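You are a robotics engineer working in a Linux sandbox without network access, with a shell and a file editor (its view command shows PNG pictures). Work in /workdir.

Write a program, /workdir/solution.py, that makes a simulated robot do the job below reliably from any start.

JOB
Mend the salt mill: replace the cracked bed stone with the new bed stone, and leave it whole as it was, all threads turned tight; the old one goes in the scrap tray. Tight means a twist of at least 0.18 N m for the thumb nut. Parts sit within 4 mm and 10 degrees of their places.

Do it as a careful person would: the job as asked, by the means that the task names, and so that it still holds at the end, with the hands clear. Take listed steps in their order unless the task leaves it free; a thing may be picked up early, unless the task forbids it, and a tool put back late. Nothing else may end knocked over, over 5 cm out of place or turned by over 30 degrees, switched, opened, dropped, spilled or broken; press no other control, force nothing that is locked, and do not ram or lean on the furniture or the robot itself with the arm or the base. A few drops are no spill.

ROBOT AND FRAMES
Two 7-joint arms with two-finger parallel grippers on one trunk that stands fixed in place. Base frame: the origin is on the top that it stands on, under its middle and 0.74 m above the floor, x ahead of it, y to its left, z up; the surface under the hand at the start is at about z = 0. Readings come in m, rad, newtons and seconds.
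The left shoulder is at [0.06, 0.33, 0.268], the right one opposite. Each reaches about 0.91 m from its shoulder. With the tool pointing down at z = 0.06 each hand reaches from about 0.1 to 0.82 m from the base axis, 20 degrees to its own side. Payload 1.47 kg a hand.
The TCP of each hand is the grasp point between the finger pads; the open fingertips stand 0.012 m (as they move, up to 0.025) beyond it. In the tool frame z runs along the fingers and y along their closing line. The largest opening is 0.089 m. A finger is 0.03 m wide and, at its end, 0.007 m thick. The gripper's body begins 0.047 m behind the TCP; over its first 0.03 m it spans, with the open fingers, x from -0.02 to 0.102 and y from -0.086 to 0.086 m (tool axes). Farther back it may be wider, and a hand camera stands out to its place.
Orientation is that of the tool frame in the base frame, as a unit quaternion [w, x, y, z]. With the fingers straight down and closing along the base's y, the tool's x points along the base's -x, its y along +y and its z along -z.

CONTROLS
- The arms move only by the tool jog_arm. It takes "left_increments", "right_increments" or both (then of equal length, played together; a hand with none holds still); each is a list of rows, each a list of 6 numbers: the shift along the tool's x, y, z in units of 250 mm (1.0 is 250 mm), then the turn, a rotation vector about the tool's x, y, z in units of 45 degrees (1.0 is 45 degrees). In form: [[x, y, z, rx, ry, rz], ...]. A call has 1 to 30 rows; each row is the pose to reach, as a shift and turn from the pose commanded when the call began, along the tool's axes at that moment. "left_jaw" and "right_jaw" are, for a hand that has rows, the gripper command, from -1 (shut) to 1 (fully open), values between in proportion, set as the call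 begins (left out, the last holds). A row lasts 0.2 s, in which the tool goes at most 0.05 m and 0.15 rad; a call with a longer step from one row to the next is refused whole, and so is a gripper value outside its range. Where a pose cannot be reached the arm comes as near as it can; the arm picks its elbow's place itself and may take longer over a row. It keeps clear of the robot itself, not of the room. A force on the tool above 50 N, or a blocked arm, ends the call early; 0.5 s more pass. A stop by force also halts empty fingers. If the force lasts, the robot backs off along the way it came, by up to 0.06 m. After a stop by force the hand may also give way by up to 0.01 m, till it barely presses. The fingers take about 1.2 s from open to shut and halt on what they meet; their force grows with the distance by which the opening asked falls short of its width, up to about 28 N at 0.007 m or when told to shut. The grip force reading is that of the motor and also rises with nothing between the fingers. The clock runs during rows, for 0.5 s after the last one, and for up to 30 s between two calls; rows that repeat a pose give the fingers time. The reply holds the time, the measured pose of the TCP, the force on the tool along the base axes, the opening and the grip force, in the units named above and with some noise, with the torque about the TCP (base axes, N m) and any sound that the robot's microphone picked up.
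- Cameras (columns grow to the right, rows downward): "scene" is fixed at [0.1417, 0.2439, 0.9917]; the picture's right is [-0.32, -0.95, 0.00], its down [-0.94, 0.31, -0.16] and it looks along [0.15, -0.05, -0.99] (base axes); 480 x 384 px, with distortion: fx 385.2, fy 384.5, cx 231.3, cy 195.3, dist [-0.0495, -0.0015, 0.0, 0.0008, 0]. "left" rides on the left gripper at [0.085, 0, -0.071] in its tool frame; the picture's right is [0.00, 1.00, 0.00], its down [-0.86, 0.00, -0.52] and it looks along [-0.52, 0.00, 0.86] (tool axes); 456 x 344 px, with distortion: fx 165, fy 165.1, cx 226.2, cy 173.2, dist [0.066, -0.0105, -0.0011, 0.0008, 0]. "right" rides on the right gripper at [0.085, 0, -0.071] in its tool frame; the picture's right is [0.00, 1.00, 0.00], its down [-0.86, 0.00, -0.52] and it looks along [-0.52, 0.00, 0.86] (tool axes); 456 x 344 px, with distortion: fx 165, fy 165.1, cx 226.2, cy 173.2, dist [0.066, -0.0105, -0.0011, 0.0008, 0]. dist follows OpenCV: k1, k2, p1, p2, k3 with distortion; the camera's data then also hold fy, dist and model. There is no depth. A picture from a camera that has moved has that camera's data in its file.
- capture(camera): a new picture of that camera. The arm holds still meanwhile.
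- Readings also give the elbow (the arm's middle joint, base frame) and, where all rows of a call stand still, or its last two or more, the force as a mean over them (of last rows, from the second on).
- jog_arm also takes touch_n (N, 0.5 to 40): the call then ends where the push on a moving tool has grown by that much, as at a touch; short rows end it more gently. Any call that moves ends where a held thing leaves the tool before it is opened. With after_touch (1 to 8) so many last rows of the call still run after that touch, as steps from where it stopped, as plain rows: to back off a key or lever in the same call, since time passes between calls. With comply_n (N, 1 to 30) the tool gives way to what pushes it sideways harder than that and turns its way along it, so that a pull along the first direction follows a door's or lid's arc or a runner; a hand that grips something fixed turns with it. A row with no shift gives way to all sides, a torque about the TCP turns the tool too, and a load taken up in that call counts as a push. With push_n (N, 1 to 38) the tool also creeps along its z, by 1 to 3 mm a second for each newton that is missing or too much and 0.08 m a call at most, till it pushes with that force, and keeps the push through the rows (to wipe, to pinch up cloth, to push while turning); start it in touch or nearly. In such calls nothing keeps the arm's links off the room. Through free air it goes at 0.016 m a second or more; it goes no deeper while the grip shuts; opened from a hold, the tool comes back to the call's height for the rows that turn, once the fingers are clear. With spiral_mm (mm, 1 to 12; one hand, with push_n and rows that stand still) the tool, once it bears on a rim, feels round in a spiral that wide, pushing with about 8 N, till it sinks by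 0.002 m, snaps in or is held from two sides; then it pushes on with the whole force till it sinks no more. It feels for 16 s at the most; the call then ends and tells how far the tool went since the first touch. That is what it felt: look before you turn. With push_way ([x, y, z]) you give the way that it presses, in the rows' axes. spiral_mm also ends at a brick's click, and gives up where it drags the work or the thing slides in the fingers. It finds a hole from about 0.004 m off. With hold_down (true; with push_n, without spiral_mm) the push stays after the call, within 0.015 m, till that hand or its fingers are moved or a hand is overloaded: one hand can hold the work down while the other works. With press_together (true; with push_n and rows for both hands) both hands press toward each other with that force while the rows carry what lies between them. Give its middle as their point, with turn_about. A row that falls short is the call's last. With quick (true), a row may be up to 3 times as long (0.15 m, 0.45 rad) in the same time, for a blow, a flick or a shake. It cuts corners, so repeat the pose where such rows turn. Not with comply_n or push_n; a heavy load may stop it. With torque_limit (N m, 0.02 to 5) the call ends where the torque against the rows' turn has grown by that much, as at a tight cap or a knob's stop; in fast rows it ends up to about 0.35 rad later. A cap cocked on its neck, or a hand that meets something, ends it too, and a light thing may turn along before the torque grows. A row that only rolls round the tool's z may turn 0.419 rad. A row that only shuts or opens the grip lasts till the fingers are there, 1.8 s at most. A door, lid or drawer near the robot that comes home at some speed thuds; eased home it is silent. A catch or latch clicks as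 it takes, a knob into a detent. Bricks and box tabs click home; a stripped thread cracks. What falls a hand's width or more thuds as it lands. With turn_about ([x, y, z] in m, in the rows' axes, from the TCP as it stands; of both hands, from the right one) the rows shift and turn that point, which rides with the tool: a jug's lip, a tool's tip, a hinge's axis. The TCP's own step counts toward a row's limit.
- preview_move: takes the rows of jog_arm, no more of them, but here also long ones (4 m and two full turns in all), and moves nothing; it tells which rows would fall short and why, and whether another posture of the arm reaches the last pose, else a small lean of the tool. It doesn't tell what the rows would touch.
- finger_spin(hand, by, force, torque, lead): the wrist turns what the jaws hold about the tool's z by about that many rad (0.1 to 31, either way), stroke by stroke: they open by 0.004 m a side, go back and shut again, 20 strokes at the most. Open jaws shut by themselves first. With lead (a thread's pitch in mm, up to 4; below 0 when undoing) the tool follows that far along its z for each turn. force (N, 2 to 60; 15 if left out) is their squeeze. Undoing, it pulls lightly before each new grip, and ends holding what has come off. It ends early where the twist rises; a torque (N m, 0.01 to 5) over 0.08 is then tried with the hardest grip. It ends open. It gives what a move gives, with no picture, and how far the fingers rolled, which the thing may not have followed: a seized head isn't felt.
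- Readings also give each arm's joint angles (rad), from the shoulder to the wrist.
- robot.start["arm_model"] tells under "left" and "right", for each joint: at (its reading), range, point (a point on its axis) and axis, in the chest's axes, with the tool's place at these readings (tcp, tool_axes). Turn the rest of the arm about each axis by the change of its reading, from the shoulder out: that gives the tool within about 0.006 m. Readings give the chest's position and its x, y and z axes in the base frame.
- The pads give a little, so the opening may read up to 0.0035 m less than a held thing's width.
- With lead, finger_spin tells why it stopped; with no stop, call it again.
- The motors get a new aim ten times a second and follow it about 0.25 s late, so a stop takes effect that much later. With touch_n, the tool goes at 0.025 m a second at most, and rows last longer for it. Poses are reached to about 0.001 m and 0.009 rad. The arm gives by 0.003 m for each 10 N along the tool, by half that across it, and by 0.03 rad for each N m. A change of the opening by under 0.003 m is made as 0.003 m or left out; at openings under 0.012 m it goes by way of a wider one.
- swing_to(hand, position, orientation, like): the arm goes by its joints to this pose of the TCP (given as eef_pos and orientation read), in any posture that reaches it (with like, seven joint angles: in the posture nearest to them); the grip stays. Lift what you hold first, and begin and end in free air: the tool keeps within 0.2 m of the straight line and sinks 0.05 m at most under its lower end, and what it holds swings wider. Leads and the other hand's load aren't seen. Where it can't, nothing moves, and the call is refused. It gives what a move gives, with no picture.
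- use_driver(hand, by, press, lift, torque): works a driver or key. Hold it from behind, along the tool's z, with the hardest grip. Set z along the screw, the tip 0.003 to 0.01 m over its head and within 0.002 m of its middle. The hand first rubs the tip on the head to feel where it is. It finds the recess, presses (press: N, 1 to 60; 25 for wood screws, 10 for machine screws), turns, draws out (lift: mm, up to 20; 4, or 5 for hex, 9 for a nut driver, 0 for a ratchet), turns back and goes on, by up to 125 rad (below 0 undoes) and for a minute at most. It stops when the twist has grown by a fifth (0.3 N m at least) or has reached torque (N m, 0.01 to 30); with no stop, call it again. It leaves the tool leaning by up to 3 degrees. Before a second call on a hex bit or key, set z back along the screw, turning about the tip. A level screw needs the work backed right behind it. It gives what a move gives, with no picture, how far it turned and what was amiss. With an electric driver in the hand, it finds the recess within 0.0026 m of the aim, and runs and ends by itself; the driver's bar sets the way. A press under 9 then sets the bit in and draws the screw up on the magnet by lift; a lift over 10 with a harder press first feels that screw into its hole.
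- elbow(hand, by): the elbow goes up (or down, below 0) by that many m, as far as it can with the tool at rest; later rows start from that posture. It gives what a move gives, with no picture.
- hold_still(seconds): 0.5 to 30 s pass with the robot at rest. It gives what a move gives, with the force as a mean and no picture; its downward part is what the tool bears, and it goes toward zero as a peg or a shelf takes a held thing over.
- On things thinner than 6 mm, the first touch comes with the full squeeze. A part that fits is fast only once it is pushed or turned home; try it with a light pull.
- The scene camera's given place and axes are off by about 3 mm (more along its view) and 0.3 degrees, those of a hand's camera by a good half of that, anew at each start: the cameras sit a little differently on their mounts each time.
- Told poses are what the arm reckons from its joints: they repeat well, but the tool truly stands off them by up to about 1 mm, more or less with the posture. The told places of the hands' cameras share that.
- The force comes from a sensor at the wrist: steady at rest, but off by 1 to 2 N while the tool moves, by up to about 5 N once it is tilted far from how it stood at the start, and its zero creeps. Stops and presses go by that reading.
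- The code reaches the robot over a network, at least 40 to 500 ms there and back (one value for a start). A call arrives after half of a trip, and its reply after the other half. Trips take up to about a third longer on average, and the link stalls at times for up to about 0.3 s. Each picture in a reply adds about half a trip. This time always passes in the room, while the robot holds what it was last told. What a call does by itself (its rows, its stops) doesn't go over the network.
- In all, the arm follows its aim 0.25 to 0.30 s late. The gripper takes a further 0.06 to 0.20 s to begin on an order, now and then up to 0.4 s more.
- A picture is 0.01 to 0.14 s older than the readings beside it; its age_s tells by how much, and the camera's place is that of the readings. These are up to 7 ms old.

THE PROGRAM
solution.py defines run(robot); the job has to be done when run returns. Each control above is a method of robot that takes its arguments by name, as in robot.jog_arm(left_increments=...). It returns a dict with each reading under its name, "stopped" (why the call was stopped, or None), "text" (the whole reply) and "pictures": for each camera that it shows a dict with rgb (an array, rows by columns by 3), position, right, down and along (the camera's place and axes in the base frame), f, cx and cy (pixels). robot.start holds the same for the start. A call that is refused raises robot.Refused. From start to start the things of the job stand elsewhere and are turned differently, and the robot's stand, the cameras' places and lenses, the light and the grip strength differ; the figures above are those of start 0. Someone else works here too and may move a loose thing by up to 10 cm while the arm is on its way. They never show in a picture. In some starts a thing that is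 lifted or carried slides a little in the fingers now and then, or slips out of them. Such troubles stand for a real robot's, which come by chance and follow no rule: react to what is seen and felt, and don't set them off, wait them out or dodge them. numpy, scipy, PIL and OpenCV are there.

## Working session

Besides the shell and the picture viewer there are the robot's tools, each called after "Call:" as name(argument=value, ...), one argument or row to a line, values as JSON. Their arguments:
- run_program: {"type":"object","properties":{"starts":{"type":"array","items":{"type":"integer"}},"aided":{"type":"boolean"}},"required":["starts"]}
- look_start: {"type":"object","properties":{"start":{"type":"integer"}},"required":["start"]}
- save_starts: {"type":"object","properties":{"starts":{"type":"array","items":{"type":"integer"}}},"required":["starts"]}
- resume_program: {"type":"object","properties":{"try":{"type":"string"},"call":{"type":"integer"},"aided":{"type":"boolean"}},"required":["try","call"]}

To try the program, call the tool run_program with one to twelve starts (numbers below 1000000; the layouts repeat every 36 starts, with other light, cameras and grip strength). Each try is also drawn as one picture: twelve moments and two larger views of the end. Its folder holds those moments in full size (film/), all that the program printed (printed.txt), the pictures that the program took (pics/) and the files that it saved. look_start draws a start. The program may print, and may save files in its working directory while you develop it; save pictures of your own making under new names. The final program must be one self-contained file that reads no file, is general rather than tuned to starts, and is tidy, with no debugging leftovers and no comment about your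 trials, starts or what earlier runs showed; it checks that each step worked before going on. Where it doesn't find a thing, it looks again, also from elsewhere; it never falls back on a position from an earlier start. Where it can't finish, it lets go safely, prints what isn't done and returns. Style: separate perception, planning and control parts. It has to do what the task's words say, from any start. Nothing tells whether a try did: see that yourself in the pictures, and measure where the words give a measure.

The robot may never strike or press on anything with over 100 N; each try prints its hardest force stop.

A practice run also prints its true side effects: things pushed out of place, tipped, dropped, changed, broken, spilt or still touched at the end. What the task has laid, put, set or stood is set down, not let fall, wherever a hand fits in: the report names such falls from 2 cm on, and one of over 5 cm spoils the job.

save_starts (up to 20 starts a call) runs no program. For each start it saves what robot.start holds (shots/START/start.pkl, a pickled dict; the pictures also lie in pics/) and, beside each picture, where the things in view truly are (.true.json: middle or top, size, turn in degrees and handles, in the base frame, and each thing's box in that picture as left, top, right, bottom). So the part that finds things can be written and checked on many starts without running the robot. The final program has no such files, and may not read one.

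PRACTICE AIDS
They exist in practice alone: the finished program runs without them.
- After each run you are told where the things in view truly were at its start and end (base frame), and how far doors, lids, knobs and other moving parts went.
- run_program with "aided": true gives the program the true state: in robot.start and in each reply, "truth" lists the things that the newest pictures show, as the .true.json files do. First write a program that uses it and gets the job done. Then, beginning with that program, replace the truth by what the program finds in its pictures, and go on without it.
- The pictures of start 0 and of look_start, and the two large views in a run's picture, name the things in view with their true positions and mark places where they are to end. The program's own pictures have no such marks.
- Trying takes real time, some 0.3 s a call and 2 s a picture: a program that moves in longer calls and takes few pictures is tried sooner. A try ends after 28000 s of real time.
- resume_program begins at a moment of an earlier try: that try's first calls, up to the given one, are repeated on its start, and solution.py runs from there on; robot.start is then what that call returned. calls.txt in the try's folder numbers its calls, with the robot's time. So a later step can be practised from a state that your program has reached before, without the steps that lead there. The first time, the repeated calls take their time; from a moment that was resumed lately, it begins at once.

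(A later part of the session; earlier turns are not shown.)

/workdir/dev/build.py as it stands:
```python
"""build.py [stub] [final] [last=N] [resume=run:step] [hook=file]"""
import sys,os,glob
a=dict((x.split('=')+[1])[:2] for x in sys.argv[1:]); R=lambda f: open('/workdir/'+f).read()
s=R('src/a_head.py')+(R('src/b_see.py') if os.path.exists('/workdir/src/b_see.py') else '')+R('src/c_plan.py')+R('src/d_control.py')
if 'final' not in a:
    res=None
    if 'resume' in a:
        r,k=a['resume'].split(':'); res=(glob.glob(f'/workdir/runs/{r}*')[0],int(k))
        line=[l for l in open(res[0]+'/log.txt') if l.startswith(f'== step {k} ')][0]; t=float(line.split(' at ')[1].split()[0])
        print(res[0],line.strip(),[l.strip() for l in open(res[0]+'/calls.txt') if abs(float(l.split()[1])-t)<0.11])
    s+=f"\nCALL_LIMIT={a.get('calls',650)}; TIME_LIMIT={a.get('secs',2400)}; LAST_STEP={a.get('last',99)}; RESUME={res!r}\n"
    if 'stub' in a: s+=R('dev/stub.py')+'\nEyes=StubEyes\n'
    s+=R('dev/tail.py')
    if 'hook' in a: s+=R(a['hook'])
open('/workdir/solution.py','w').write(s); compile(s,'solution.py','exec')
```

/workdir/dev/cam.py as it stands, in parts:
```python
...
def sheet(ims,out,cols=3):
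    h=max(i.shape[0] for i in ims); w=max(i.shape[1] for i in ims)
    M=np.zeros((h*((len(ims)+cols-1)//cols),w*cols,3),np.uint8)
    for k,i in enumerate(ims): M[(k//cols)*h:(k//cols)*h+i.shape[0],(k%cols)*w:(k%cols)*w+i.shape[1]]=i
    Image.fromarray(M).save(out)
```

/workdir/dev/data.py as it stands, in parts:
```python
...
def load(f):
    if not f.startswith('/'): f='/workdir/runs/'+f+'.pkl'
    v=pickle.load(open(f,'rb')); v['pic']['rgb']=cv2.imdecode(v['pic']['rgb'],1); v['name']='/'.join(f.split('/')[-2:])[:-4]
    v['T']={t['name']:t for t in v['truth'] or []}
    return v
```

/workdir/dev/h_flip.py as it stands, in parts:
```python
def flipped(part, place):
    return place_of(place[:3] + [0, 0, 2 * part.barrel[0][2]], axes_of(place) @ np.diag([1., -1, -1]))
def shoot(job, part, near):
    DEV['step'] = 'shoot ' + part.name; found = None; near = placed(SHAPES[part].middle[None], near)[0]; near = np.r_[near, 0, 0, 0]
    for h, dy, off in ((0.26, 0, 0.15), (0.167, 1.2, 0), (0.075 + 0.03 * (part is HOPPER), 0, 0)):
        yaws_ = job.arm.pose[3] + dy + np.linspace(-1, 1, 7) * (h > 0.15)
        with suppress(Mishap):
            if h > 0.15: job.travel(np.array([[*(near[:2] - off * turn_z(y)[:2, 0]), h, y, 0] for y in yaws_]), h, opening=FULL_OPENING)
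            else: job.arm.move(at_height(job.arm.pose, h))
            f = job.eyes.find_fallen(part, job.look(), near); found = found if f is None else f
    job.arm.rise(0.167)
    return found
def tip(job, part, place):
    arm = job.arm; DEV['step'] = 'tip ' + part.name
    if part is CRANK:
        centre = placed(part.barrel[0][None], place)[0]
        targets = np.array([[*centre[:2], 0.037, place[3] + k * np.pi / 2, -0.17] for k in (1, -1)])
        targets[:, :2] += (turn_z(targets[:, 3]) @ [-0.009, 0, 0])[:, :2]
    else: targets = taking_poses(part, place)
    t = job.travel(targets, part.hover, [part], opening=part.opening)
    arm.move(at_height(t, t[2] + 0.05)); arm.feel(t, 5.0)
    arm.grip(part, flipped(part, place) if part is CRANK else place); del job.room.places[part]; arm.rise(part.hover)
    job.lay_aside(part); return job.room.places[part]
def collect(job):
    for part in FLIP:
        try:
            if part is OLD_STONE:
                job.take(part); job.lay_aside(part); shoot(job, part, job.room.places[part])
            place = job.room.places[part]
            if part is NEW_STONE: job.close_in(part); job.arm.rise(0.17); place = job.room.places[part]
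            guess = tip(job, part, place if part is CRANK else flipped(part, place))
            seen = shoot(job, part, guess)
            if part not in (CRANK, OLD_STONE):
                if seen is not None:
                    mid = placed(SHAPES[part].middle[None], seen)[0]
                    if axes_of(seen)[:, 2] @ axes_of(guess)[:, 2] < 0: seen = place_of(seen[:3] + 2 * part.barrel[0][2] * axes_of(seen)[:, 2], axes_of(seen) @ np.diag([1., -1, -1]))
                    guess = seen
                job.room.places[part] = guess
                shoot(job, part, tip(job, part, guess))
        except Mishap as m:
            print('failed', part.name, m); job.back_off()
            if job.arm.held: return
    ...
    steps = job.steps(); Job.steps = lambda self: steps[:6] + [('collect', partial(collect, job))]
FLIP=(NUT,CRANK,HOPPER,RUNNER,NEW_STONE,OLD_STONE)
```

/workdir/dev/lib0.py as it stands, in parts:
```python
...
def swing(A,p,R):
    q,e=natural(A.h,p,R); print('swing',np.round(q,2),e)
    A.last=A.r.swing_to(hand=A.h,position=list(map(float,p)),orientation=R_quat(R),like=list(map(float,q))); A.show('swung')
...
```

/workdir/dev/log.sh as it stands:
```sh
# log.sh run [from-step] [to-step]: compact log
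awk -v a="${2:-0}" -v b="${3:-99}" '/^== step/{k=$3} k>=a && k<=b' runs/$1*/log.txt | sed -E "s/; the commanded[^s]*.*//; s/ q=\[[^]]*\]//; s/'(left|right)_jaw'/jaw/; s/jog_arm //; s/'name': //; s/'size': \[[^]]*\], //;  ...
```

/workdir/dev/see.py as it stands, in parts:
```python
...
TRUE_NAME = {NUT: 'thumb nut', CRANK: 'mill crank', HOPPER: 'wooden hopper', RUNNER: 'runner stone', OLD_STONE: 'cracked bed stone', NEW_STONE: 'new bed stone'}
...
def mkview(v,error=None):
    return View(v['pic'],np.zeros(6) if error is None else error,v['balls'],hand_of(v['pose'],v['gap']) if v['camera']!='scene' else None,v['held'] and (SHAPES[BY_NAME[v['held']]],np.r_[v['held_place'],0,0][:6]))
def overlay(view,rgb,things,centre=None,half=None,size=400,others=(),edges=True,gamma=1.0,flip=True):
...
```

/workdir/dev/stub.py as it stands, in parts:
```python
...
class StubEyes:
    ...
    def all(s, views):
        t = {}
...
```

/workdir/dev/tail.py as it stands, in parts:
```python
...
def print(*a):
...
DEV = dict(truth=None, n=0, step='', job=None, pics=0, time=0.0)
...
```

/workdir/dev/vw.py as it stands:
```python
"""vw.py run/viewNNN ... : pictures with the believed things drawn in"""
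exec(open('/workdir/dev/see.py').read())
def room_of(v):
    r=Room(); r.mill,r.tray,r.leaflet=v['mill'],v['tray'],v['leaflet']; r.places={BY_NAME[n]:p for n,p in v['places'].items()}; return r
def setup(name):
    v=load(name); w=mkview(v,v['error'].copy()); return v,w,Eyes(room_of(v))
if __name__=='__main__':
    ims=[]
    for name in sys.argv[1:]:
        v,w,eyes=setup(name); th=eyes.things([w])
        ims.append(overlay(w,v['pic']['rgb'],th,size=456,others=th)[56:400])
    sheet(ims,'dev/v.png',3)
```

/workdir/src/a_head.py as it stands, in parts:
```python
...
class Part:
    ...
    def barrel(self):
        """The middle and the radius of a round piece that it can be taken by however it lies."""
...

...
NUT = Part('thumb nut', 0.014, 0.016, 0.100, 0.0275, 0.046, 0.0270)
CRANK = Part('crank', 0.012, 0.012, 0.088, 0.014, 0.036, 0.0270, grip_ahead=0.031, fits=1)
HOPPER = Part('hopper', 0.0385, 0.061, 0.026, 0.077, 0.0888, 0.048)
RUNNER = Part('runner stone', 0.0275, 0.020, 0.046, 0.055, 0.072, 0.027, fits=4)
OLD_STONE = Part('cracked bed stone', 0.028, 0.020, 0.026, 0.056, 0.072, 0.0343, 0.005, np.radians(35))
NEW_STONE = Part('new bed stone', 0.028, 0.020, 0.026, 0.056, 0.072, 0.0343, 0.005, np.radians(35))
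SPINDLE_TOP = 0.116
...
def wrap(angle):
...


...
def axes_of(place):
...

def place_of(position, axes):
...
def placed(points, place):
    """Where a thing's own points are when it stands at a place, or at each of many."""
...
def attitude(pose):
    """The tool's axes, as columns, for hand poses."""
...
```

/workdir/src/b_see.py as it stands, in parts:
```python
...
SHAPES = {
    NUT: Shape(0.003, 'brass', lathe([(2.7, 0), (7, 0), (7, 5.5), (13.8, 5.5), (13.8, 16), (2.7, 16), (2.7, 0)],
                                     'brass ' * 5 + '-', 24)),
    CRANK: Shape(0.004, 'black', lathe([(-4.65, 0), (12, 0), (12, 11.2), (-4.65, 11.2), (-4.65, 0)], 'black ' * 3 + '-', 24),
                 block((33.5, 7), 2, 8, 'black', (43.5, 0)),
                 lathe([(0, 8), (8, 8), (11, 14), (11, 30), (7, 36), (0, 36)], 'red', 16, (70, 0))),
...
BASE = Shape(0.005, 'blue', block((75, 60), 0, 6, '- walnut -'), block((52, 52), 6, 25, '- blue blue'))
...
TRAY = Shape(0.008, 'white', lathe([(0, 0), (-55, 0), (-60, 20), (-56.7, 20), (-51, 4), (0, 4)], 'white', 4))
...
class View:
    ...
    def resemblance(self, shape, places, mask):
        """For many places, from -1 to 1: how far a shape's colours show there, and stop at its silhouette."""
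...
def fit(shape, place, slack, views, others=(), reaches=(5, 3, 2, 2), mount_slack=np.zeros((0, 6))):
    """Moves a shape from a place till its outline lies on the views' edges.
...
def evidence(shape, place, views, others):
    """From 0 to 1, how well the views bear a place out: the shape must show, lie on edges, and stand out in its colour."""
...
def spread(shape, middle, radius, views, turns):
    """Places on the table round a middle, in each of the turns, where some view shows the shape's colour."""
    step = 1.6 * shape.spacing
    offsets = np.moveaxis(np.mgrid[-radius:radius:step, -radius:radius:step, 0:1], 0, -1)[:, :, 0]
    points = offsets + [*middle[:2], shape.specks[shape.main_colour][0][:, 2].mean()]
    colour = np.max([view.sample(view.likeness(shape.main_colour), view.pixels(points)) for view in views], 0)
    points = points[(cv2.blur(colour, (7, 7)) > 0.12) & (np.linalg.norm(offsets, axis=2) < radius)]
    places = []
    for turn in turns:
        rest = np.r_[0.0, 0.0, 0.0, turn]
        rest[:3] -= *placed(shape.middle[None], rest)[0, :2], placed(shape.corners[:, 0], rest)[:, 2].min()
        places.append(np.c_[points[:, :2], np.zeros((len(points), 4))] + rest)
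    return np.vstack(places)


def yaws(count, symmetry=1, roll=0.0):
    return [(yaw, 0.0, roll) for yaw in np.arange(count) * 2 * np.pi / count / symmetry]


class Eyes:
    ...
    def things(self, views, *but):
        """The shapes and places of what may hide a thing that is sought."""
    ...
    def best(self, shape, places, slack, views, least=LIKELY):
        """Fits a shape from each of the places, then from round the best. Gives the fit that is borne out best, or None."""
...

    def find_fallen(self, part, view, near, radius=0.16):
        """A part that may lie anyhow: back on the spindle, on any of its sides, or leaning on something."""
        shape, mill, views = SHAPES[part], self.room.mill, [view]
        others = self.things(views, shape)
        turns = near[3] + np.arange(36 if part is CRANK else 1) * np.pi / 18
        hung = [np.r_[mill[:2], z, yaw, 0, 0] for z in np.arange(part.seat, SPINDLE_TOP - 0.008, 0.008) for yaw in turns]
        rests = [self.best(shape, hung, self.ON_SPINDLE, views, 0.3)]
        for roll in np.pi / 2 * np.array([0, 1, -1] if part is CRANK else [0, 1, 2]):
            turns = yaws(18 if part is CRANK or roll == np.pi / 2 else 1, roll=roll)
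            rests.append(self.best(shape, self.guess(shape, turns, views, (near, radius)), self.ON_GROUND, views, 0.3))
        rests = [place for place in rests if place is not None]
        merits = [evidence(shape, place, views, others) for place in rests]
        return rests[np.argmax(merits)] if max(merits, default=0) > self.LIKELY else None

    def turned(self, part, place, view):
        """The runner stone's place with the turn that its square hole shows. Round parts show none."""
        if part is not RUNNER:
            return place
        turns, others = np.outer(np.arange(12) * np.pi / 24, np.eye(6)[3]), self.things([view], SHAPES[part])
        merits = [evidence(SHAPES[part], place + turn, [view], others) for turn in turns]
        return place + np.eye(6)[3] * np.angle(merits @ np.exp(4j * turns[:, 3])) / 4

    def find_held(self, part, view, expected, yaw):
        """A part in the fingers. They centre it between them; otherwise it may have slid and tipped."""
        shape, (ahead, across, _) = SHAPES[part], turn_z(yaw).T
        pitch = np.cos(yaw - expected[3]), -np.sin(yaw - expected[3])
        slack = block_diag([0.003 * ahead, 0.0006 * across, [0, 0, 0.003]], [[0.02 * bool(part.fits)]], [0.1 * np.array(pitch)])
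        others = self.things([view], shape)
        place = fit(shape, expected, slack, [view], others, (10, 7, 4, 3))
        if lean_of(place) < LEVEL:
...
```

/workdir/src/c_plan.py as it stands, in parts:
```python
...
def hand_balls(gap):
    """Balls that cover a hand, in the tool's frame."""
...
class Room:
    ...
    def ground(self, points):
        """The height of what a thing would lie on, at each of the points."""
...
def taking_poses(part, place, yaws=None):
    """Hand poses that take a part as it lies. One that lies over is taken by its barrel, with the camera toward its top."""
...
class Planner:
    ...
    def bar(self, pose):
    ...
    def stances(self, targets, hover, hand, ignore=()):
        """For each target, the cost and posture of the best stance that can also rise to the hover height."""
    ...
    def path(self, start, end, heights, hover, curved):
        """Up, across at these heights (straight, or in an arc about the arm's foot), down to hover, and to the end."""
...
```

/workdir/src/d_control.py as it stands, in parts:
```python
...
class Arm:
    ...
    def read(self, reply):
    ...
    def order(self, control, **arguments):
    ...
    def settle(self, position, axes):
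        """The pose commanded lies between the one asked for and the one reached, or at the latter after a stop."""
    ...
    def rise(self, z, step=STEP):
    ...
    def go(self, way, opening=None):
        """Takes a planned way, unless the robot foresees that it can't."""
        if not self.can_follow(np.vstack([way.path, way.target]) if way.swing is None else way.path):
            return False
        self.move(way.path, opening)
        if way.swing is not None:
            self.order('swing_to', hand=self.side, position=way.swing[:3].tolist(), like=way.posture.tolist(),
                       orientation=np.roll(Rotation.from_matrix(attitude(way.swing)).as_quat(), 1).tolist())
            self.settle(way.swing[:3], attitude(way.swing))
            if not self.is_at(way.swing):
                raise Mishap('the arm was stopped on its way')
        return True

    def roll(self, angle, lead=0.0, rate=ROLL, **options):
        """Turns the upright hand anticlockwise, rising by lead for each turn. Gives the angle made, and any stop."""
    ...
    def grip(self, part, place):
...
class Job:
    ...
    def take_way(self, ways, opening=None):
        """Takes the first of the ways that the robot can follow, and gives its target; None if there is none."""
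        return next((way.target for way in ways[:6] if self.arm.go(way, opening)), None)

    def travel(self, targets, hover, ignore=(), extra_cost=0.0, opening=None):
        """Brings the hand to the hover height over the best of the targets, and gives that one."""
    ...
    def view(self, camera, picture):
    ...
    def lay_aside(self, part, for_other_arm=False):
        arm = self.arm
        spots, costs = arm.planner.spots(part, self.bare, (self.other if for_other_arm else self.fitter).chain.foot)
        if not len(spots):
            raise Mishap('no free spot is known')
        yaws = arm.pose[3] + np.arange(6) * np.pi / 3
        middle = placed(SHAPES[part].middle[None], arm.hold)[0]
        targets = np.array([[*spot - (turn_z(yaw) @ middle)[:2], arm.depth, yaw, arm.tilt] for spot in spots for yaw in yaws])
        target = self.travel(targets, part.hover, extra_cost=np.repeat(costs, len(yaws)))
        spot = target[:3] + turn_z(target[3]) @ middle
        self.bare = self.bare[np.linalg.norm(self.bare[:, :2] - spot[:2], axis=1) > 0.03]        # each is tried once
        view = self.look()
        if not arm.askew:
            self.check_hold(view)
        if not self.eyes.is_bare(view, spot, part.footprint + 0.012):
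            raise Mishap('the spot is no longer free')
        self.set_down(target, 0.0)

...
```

View /workdir/dev/v.png

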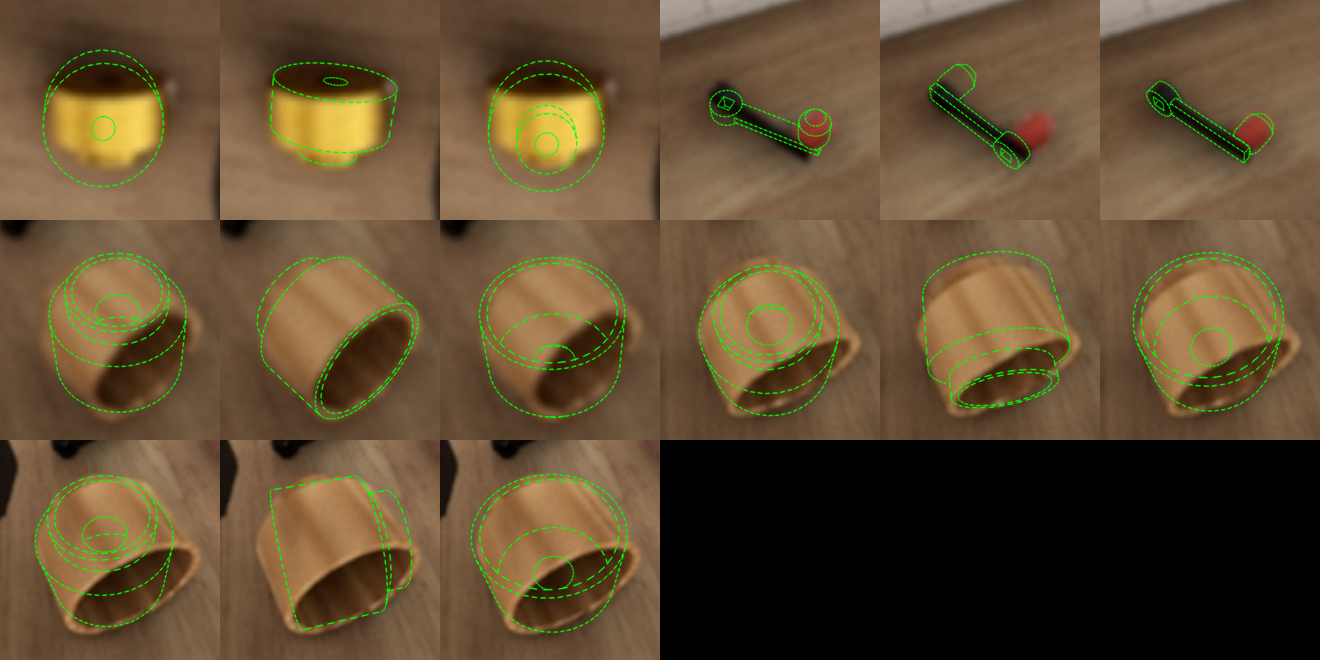

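```bash
cd /workdir; export OMP_NUM_THREADS=1 OPENBLAS_NUM_THREADS=1; python3 - <<'E'
def rep(a,b,n=1):
    global s
    assert s.count(a)>=1,a
    s=s.replace(a,b,n)
def span(a,b,new):
    global s
    i=s.index(a); j=s.index(b,i); s=s[:i]+new+s[j:]
s=open('src/b_see.py').read()
span("    def find_fallen(","    def turned(",'''    def find_fallen(self, part, view, near, radius=0.16):
        """A part that may lie anyhow: back on the spindle, on any of its sides, or leaning on something."""
        shape, mill, views = SHAPES[part], self.room.mill, [view]
        others = self.things(views, shape)
        turns = near[3] + np.arange(36 if part is CRANK else 1) * np.pi / 18
        hung = [np.r_[mill[:2], z, yaw, 0, 0] for z in np.arange(part.seat, SPINDLE_TOP - 0.008, 0.008) for yaw in turns]
        found = [self.best(shape, hung, self.ON_SPINDLE, views, 0.3)]
        turns = [turn for roll in ([0, 1, -1] if part is CRANK else [0, 1, 2])
                 for turn in yaws(24 if part is CRANK or roll == 1 else 1, roll=roll * np.pi / 2)]
        middles = []
        for guess in self.guess(shape, turns[::3] + turns[-1:], views, (near, radius)):
            middle = placed(shape.middle[None], guess)[0]
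            if len(middles) < 3 and all(np.linalg.norm(middle - other) > part.footprint for other in middles):
                middles.append(middle)
                found.append(self.best(shape, self.lying(shape, turns, view, middle), self.ON_GROUND, views, 0.3))
        found = [place for place in found if place is not None]
        merits = [evidence(shape, place, views, others) for place in found]
        return found[np.argmax(merits)] if max(merits, default=0) > self.LIKELY else None

    def lying(self, shape, turns, view, middle):
        """Yields, for each of the turns, about where a shape would lie near a middle."""
        others = self.things([view], shape)
        mask = view.mask([thing for thing in others if thing[0] not in (BASE, TRAY)])
        offsets = np.mgrid[-3:4, -3:4, :1, :1, :1, :1].reshape(6, -1).T * shape.spacing * 0.7
        for turn in turns:
            places = resting(shape, turn) + np.r_[middle[:2], self.room.ground(middle), 0, 0, 0] + offsets
            yield fit(shape, places[view.resemblance(shape, places, mask).argmax()], self.ON_GROUND, [view], others, (9, 7))

''')
span("    places = []\n    for turn in turns:\n        rest = np.r_","\n\ndef yaws(",'''    return np.vstack([np.c_[points[:, :2], np.zeros((len(points), 4))] + resting(shape, turn) for turn in turns])


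def resting(shape, turn):
    """The place of a shape that lies on the table so turned, with its middle over the origin."""
    place = np.r_[0.0, 0.0, 0.0, turn]
    place[:3] -= *placed(shape.middle[None], place)[0, :2], placed(shape.corners[:, 0], place)[:, 2].min()
    return place
''')
open('src/b_see.py','w').write(s)

s=open('src/d_control.py').read()
rep('''        target = self.travel(targets, part.hover, extra_cost=np.repeat(costs, len(yaws)))
''','''        costs = np.repeat(costs, len(yaws))
        if arm.tilt > part.tilt:   # it has to be taken again from above
            costs += arm.planner.stances(targets * [1, 1, 1, 1, 0], part.hover, hand_balls(part.opening))[0]
        target = self.travel(targets, part.hover, extra_cost=costs)
''')
open('src/d_control.py','w').write(s)

s=open('dev/h_flip.py').read()
rep("    else: targets = taking_poses(part, place)","    else: targets = taking_poses(part, flipped(part, place))")
rep("arm.grip(part, flipped(part, place) if part is CRANK else place); del","arm.grip(part, flipped(part, place)); arm.held_place = place; del")
rep("    return place_of(place[:3] + [0, 0, 2 * part.barrel[0][2]], axes_of","    return place_of(place[:3] + 2 * part.barrel[0][2] * axes_of(place)[:, 2], axes_of")
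rep("place if part is CRANK else flipped(part, place))\n            seen","place)\n            seen")
rep("                    mid = placed(SHAPES[part].middle[None], seen)[0]\n","")
rep("    DEV['step'] = 'shoot ' + part.name;","    job.room.places.pop(part, None); DEV['step'] = 'shoot ' + part.name; was = near;")
rep("    job.arm.rise(0.167)\n    return found","    job.arm.rise(0.167); job.room.places[part] = was if found is None else found\n    return found")
rep("FLIP=(NUT,CRANK,HOPPER,RUNNER,NEW_STONE,OLD_STONE)","FLIP=(NUT,HOPPER,RUNNER,NEW_STONE,OLD_STONE)")
open('dev/h_flip.py','w').write(s)
E
cat > dev/t10.py <<'E'
exec(open('/workdir/dev/vw.py').read().split("if __name__")[0])
ims=[]; R=float(os.environ.get('R',0.16))
for name in sys.argv[1:]:
    v,w,eyes=setup(name); part=next(p for p in TRUE_NAME if p.name in v['step']); t=v['T'].get(TRUE_NAME[part]); sh=SHAPES[part]; eyes.room.places.pop(part,None); o=eyes.things([w],sh)
    if v['held'] or t is None: continue
    near=np.r_[t['centre'],0,0,0]; t0=time.time(); b=eyes.find_fallen(part,w,near,R)
    print(name,part.name[:7],'z %.2f'%v['pose'][2],'true yaw',t['yaw'],'tilt',t['tilt'],'->',None if b is None else (((placed(sh.middle[None],b)[0]-near[:3])*1000).round(0).tolist(),np.degrees(wrap(b[3:])).round(0).tolist(),round(float(evidence(sh,b,[w],o)),2)),'%.1fs'%(time.time()-t0))
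    ims.append(overlay(w,v['pic']['rgb'],[(sh,b)] if b is not None and not os.environ.get('RAW') else [],near[:3],max(0.025,part.footprint*1.6),220))
sheet(ims,'dev/v.png',6)
E
python3 dev/t10.py 032_start101/view0{02,04,05,06,08,09,10}; python3 dev/build.py hook=dev/h_flip.py resume=030_start101:6 calls=500
```

```text
032_start101/view002 thumb n z 0.07 true yaw 99.0 tilt 90 -> ([-2.0, -1.0, -0.0], [97.0, 0.0, 90.0], 0.67) 0.9s
032_start101/view004 crank z 0.26 true yaw -151.0 tilt 90 -> ([-2.0, 1.0, 1.0], [-151.0, 0.0, -90.0], 0.66) 4.8s
032_start101/view005 crank z 0.17 true yaw -151.0 tilt 90 -> ([-1.0, 1.0, 1.0], [-151.0, 0.0, -90.0], 0.79) 2.8s
032_start101/view006 crank z 0.08 true yaw -151.0 tilt 90 -> ([-1.0, 1.0, 1.0], [-151.0, 0.0, -90.0], 0.7) 4.8s
032_start101/view008 hopper z 0.26 true yaw -166.0 tilt 90 -> ([-1.0, 1.0, -1.0], [16.0, 0.0, 90.0], 0.72) 1.8s
032_start101/view009 hopper z 0.17 true yaw -166.0 tilt 90 -> ([-1.0, 0.0, -0.0], [14.0, 0.0, 90.0], 0.78) 1.6s
032_start101/view010 hopper z 0.10 true yaw -166.0 tilt 90 -> ([-1.0, -1.0, -0.0], [14.0, 0.0, 90.0], 0.72) 1.6s
/workdir/runs/030_start101 == step 6 scrap the cracked bed stone at 206.1 s, real 272 s, cpu 18 s, calls 115 ['115 206.1 s jog_arm']
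```

Call:
resume_program(
  try="030_start101",
  call=115,
  aided=true,
)

```text
start 101: the program ran to its end; ended at 306 s after 70 calls; force stops 0; side effects: sm hopper is still touched; picture: runs/033_start101/film.png
truly, at the start (base frame, m): new bed stone middle [0.35, 0.244, 0.01], turned 71.0 degrees; runner stone middle [0.24, 0.25, 0.056], turned -90.0 degrees; wooden hopper middle [0.24, 0.25, 0.057], turned -90.0 degrees; mill crank middle [0.24, 0.215, 0.106], turned -90.0 degrees; thumb nut middle [0.24, 0.25, 0.108], turned -90.0 degrees; scrap top [0.155, 0.079, 0.004], turned -81.0 degrees; salt crock middle [0.52, 0.52, 0.059], turned -90.0 degrees; leaflet middle [0.527, -0.02, 0.133], turned -91.0 degrees
truly, at the end (base frame, m): new bed stone middle [0.35, 0.244, 0.01], turned 71.0 degrees; runner stone middle [0.192, -0.085, 0.01], turned -30.0 degrees; wooden hopper middle [0.358, 0.01, 0.363], turned -90.0 degrees; mill crank middle [0.3, -0.078, 0.018], turned -90.0 degrees; thumb nut middle [0.372, -0.303, 0.008], turned 111.0 degrees; cracked bed stone middle [0.24, 0.25, 0.036], turned -90.0 degrees; scrap top [0.155, 0.079, 0.004], turned -81.0 degrees; leaflet middle [0.527, -0.02, 0.133], turned -91.0 degrees; scrap tray middle [0.155, 0.079, 0.01], turned -81.0 degrees
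[tip hopper 305] failed hopper swing_to was refused: it found no way there; nothing moved
[tip hopper 305] DONE at 305.4 s, real 97 s, cpu 9 s, calls 70
```

```bash
cd /workdir; bash dev/log.sh 033 | grep -v "^ *view" | sed -E 's/ Tz=[^ ]*//' | cut -c1-170 | awk '/find|failed|swing|preview|REFUSED|TOUCH/ || NR>60'; grep -B3 -A1 REFUSED runs/033*/log.txt | cut -c1-250;  tail -5 runs/033*/calls.txt
```

```text
   223.7 swing_t r n=0  p=[0.3467, -0.2815, 0.3601] yaw=-51 F=[-0.4, 0.3, -1.1] g=0.0277
   231.2 r n=16 {'touch_n': 3.0} p=[0.3468, -0.2813, 0.0271] yaw=-51 F=[-0.5, 0.2, -1.1] g=0.0274 row 16 (right hand): TOUCH
      find_fallen thumb nut -> [339.2, -271.5, 0.0, 0.1, 0.0, 0.0] ev 0.74 0.9s
      find_fallen thumb nut -> [346.3, -276.2, 13.8, 223.9, 0.0, 90.0] ev 0.70 0.8s
      find_fallen thumb nut -> [344.4, -278.3, 13.8, 216.2, 0.0, 90.0] ev 0.73 0.8s
   251.9 swing_t r n=0  p=[0.3318, -0.2617, 0.3603] yaw=-54 F=[-0.6, 0.1, -0.4] g=0.0461
   266.4 swing_t r n=0  p=[0.3798, -0.3139, 0.36] yaw=-54 F=[-0.7, 0.3, -0.9] g=0.0266
   273.6 r n=16 {'touch_n': 3.0} p=[0.3795, -0.3135, 0.0236] yaw=-54 F=[-0.9, 0.2, -0.8] g=0.0266 row 15 (right hand): TOUCH
      find_fallen thumb nut -> [370.4, -303.5, 16.0, -2.8, 0.0, 180.0] ev 0.70 0.9s
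   284.8 swing_t r n=0  p=[0.3712, -0.3019, 0.3596] yaw=-23 F=[-0.6, 0.3, -0.4] g=0.0889
      find_fallen thumb nut -> [370.4, -302.5, 0.0, 0.0, 0.0, 0.0] ev 0.73 0.8s
      find_fallen thumb nut -> [369.6, -301.6, 0.0, 0.4, 0.0, 0.0] ev 0.79 0.9s
  REFUSED swing_to it found no way there; nothing moved
failed hopper swing_to was refused: it found no way there; nothing moved
   301.2 jog_arm r n=1 {'right_jaw': -1.0} p=[0.3498, 0.0079, 0.0271] yaw=15 F=[-0.5, 0.4, 0.0] Tz=-0.01 g=0.0763 q=[0.5, 0.3, 0.3, 2.4, -0.5, 0.3, -2.1]
   302.9 jog_arm r n=4  p=[0.3491, 0.008, 0.1763] yaw=15 F=[-0.6, 0.0, -0.8] Tz=0.0 g=0.0763 q=[0.5, -0.1, 0.4, 2.4, -0.1, 0.8, -2.5]
   305.4 jog_arm r n=5  p=[0.3488, 0.0071, 0.3598] yaw=15 F=[-1.0, 0.4, -0.9] Tz=-0.01 g=0.0763 q=[0.5, -0.2, 0.4, 1.9, -0.0, 1.3, -2.5]
  REFUSED swing_to it found no way there; nothing moved
failed hopper swing_to was refused: it found no way there; nothing moved
180 299.2 s jog_arm
181 301.2 s jog_arm
182 302.9 s jog_arm
183 303.6 s preview_move
184 305.4 s jog_arm
```

```bash
cd /workdir; export OMP_NUM_THREADS=1 OPENBLAS_NUM_THREADS=1; grep -B2 -A1 swing_t runs/033*/log.txt | grep -v view | sed -E 's/ F=.*q=/ q=/' | cut -c1-150; python3 - <<'E'
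import pickle,numpy as np
st=pickle.load(open('/workdir/runs/030_start101/start.pkl','rb')); print(st['arm_model']['right']['range'])
E
for r in runs/030*; do echo $r; awk '/^== step/{k=$3} /swing_t/{print "   step",k,$0}' $r/log.txt | sed -E 's/ F=.*g=/ g=/' | cut -c1-140; done
```

```text
   217.8 jog_arm r n=4  p=[0.3043, 0.0898, 0.1673] yaw=-51 q=[1.0, 0.2, 0.1, 2.0, -0.2, 1.1, -1.0]
   220.4 jog_arm r n=5  p=[0.3035, 0.0902, 0.36] yaw=-51 q=[1.0, 0.1, 0.1, 1.5, -0.2, 1.6, -1.1]
   223.7 swing_t r n=0  p=[0.3467, -0.2815, 0.3601] yaw=-51 q=[-0.6, 0.0, 0.2, 1.9, 0.7, 2.2, -2.5]
   225.4 jog_arm r n=5  p=[0.3468, -0.2809, 0.1665] yaw=-51 q=[-0.5, 0.3, 0.2, 2.2, 0.5, 1.8, -2.7]
--
   247.6 jog_arm r n=3  p=[0.3353, -0.2656, 0.1668] yaw=-21 q=[-0.3, -0.7, 0.5, 2.7, 0.3, 1.0, -2.8]
   249.6 jog_arm r n=5 {'right_jaw': 0.04} p=[0.3353, -0.2665, 0.3599] yaw=-21 q=[-0.3, -0.7, 0.3, 2.2, 0.2, 1.6, -2.8]
   251.9 swing_t r n=0  p=[0.3318, -0.2617, 0.3603] yaw=-54 q=[0.8, -0.7, -0.2, 2.3, -0.3, 1.6, -1.6]
   253.6 jog_arm r n=5  p=[0.3317, -0.2613, 0.1666] yaw=-54 q=[0.7, -0.7, -0.4, 2.8, -0.5, 1.0, -1.5]
--
   260.9 jog_arm r n=4  p=[0.332, -0.2623, 0.1674] yaw=-54 q=[0.7, -0.7, -0.4, 2.8, -0.5, 1.0, -1.5]
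   263.4 jog_arm r n=5  p=[0.3323, -0.2628, 0.3597] yaw=-54 q=[0.8, -0.7, -0.2, 2.3, -0.3, 1.6, -1.6]
   266.4 swing_t r n=0  p=[0.3798, -0.3139, 0.36] yaw=-54 q=[-0.9, 0.2, 0.6, 1.8, 0.6, 2.2, -2.4]
   268.1 jog_arm r n=5  p=[0.3805, -0.3138, 0.1662] yaw=-54 q=[-0.8, 0.4, 0.5, 2.0, 0.4, 1.8, -2.6]
--
      find_fallen thumb nut -> [370.4, -303.5, 16.0, -2.8, 0.0, 180.0] ev 0.70 0.9s
   283.2 jog_arm r n=3 {'right_jaw': 1.0} p=[0.2486, -0.2172, 0.3609] yaw=-35 q=[-0.6, -1.1, 0.5, 2.3, 0.5, 1.9, -2.7]
   284.8 swing_t r n=0  p=[0.3712, -0.3019, 0.3596] yaw=-23 q=[0.1, -0.6, -0.0, 2.2, -0.0, 1.5, -2.6]
   286.8 jog_arm r n=5  p=[0.3713, -0.3016, 0.1674] yaw=-23 q=[0.1, -0.5, -0.1, 2.7, -0.0, 0.9, -2.6]
--
   302.9 jog_arm r n=4  p=[0.3491, 0.008, 0.1763] yaw=15 q=[0.5, -0.1, 0.4, 2.4, -0.1, 0.8, -2.5]
   305.4 jog_arm r n=5  p=[0.3488, 0.0071, 0.3598] yaw=15 q=[0.5, -0.2, 0.4, 1.9, -0.0, 1.3, -2.5]
  REFUSED swing_to it found no way there; nothing moved
failed hopper swing_to was refused: it found no way there; nothing moved
DONE at 305.4 s, real 97 s, cpu 9 s, calls 70
[[-3.05433, 3.05433], [-2.02458, 2.05949], [-3.05433, 3.05433], [-0.05236, 3.15905], [-3.05433, 3.05433], [-1.65806, 3.10669], [-3.05433, 3.05433]]
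runs/030_start100
   step 1     19.7 swing_t r n=0  p=[0.1301, 0.0655, 0.3604] yaw=60 g=0.0888 q=[1.8, -0.3, -0.4, 1.9, -0.1, 1.5, -2.7]
runs/030_start101
runs/030_start102
   step 6    214.8 swing_t l n=0  p=[0.1804, 0.0773, 0.3595] yaw=50 g=0.0552 q=[0.7, -0.8, -0.1, 2.4, 0.6, 1.5, -1.6]
runs/030_start103
```

```bash
cd /workdir; export OMP_NUM_THREADS=1 OPENBLAS_NUM_THREADS=1; RAW=1 python3 dev/t10.py $(ls runs/033*/view*.pkl | sed 's/runs.//; s/.pkl//'); cp dev/v.png /tmp/a.png; python3 - <<'E'
exec(open('/workdir/dev/vw.py').read().split("if __name__")[0])
from PIL import Image
ims=[]
for run in ('030_start100','030_start101','030_start103'):
  for v in views(run):
    if 'screw' in v['step'] and not v['held'] and 'close_in' in v['caller']:
        w=mkview(v,v['error']); ims.append(overlay(w,v['pic']['rgb'],[],v['places']['thumb nut'][:3]+[0,0,.008],0.025,220))
a=np.array(Image.open('/tmp/a.png')); sheet(ims,'dev/v.png',6); b=np.array(Image.open('dev/v.png')); Image.fromarray(np.vstack([a,b])).save('dev/v.png')
E
```

```text
033_start101/view002 thumb n z 0.26 true yaw 39.0 tilt 90 -> ([2.0, -3.0, -6.0], [0.0, 0.0, 0.0], 0.74) 0.8s
033_start101/view003 thumb n z 0.17 true yaw 39.0 tilt 90 -> ([4.0, -2.0, -0.0], [-136.0, 0.0, 90.0], 0.7) 0.8s
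033_start101/view004 thumb n z 0.08 true yaw 39.0 tilt 90 -> ([3.0, -4.0, -0.0], [-143.0, 0.0, 90.0], 0.73) 0.8s
033_start101/view006 thumb n z 0.26 true yaw 111.0 tilt 180 -> ([-2.0, -0.0, 0.0], [-3.0, 0.0, -180.0], 0.7) 0.8s
033_start101/view007 thumb n z 0.17 true yaw 111.0 tilt 180 -> ([-2.0, 1.0, 0.0], [0.0, 0.0, 0.0], 0.73) 0.8s
033_start101/view008 thumb n z 0.08 true yaw 111.0 tilt 180 -> ([-2.0, 1.0, -0.0], [0.0, 0.0, 0.0], 0.79) 0.8s
```

View /workdir/dev/v.png

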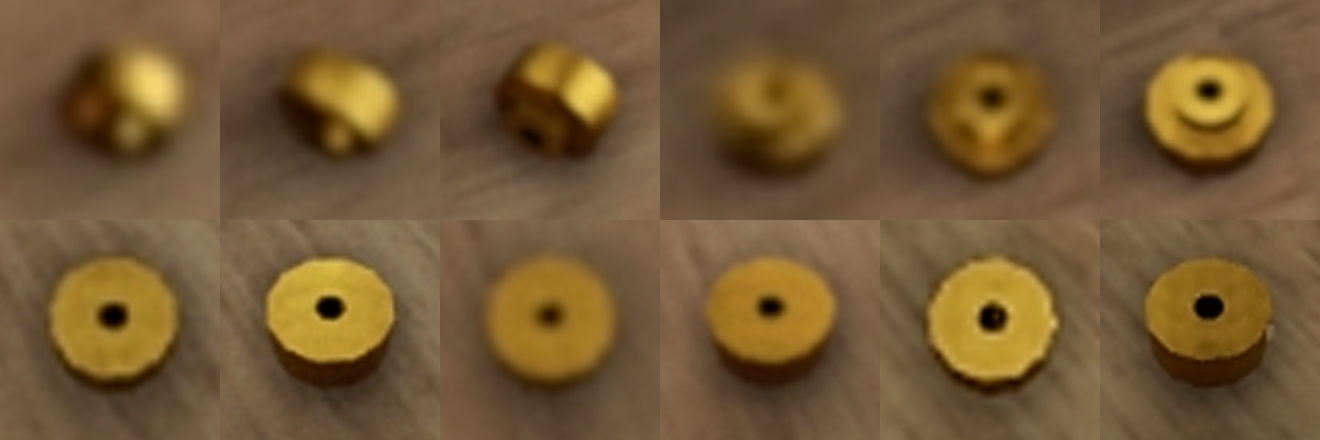

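```bash
cd /workdir; python3 - <<'E'
def rep(a,b,n=1):
    global s
    assert s.count(a)>=1,a
    s=s.replace(a,b,n)
def span(a,b,new):
    global s
    i=s.index(a); j=s.index(b,i); s=s[:i]+new+s[j:]
s=open('src/d_control.py').read()
span("            self.order('swing_to'","            self.settle(way.swing",'''            try:
                self.order('swing_to', hand=self.side, position=way.swing[:3].tolist(), like=way.posture.tolist(),
                           orientation=np.roll(Rotation.from_matrix(attitude(way.swing)).as_quat(), 1).tolist())
            except Mishap:
                self.planner.bar(way.target)
                raise
''')
rep('''        return next((way.target for way in ways[:6]''','''        if self.arm.held:          # is carried low if it can be
            ways = sorted(ways, key=lambda way: way.cost + 18 * way.path[:, 2].max())
        return next((way.target for way in ways[:6]''')
open('src/d_control.py','w').write(s)
E
sed -i 's/^FLIP=.*/FLIP=(RUNNER,NEW_STONE,OLD_STONE,HOPPER)/' dev/h_flip.py;  python3 dev/build.py hook=dev/h_flip.py resume=030_start101:6 calls=500
```

```text
/workdir/runs/030_start101 == step 6 scrap the cracked bed stone at 206.1 s, real 272 s, cpu 18 s, calls 115 ['115 206.1 s jog_arm']
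```

Call:
resume_program(
  try="030_start101",
  call=115,
  aided=true,
)

```text
start 101: the program ran to its end; ended at 443 s after 157 calls; force stops 0; side effects: sm hopper is still touched; picture: runs/034_start101/film.png
truly, at the start (base frame, m): new bed stone middle [0.35, 0.244, 0.01], turned 71.0 degrees; runner stone middle [0.24, 0.25, 0.056], turned -90.0 degrees; wooden hopper middle [0.24, 0.25, 0.057], turned -90.0 degrees; mill crank middle [0.24, 0.215, 0.106], turned -90.0 degrees; thumb nut middle [0.24, 0.25, 0.108], turned -90.0 degrees; scrap top [0.155, 0.079, 0.004], turned -81.0 degrees; salt crock middle [0.52, 0.52, 0.059], turned -90.0 degrees; leaflet middle [0.527, -0.02, 0.133], turned -91.0 degrees
truly, at the end (base frame, m): 
[tip new bed st 351] failed new bed stone the right arm has no clear way to where it is needed
[tip hopper 443] failed hopper swing_to was refused: it found no way there; nothing moved
[tip hopper 443] DONE at 442.9 s, real 224 s, cpu 39 s, calls 157
```

```bash
cd /workdir; export OMP_NUM_THREADS=1 OPENBLAS_NUM_THREADS=1; bash dev/log.sh 034 | grep -E "failed|swing|preview|REFUSED|TOUCH" | cut -c1-200; RAW=1 python3 dev/t10.py $(ls runs/034*/view*.pkl | sed 's/runs.//; s/.pkl//')
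```

```text
   223.7 swing_t r n=0  p=[0.3839, -0.3039, 0.3601] yaw=-90 F=[-0.5, 0.4, -1.7] Tz=-0.09 g=0.0562
   231.1 r n=16 {'touch_n': 3.0} p=[0.384, -0.3038, 0.0417] yaw=-90 F=[-0.1, -0.1, -0.9] Tz=-0.07 g=0.0562 row 16 (right hand): TOUCH
   242.9 swing_t r n=0  p=[0.3847, -0.2896, 0.3601] yaw=-21 F=[-0.7, 0.3, -0.3] Tz=0.0 g=0.0889
   265.0 swing_t r n=0  p=[0.3351, -0.2846, 0.3599] yaw=-89 F=[-0.7, 0.1, -1.7] Tz=-0.1 g=0.0551
   272.5 r n=16 {'touch_n': 3.0} p=[0.3353, -0.2848, 0.0239] yaw=-88 F=[-0.6, 0.5, -1.6] Tz=-0.11 g=0.0551 row 16 (right hand): TOUCH
   285.4 swing_t r n=0  p=[0.3355, -0.2781, 0.3594] yaw=-21 F=[-0.7, 0.1, -0.5] Tz=0.01 g=0.0886
   329.8 r n=16 {'touch_n': 3.0} p=[0.3444, 0.1546, 0.041] yaw=-179 F=[-0.8, 0.7, 0.4] Tz=-0.03 g=0.0562 row 16 (right hand): TOUCH
failed new bed stone the right arm has no clear way to where it is needed
   373.2 r n=16 {'touch_n': 3.0} p=[0.1822, -0.0552, 0.0324] yaw=-60 F=[-0.6, -0.4, 0.0] Tz=-0.03 g=0.0554 row 16 (right hand): TOUCH
   410.3 r n=16 {'touch_n': 3.0} p=[0.23, -0.0413, 0.0344] yaw=-58 F=[-0.1, 0.0, -0.1] Tz=-0.02 g=0.0551 row 16 (right hand): TOUCH
  REFUSED swing_to it found no way there; nothing moved
failed hopper swing_to was refused: it found no way there; nothing moved
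034_start101/view002 runner  z 0.26 true yaw 0.0 tilt 90 -> ([-0.0, -1.0, -0.0], [2.0, 0.0, 90.0], 0.72) 1.0s
034_start101/view003 runner  z 0.17 true yaw 0.0 tilt 90 -> ([1.0, 1.0, -0.0], [-178.0, 0.0, 90.0], 0.73) 0.9s
034_start101/view004 runner  z 0.07 true yaw 0.0 tilt 90 -> ([1.0, 0.0, -0.0], [1.0, 0.0, 90.0], 0.63) 1.7s
```

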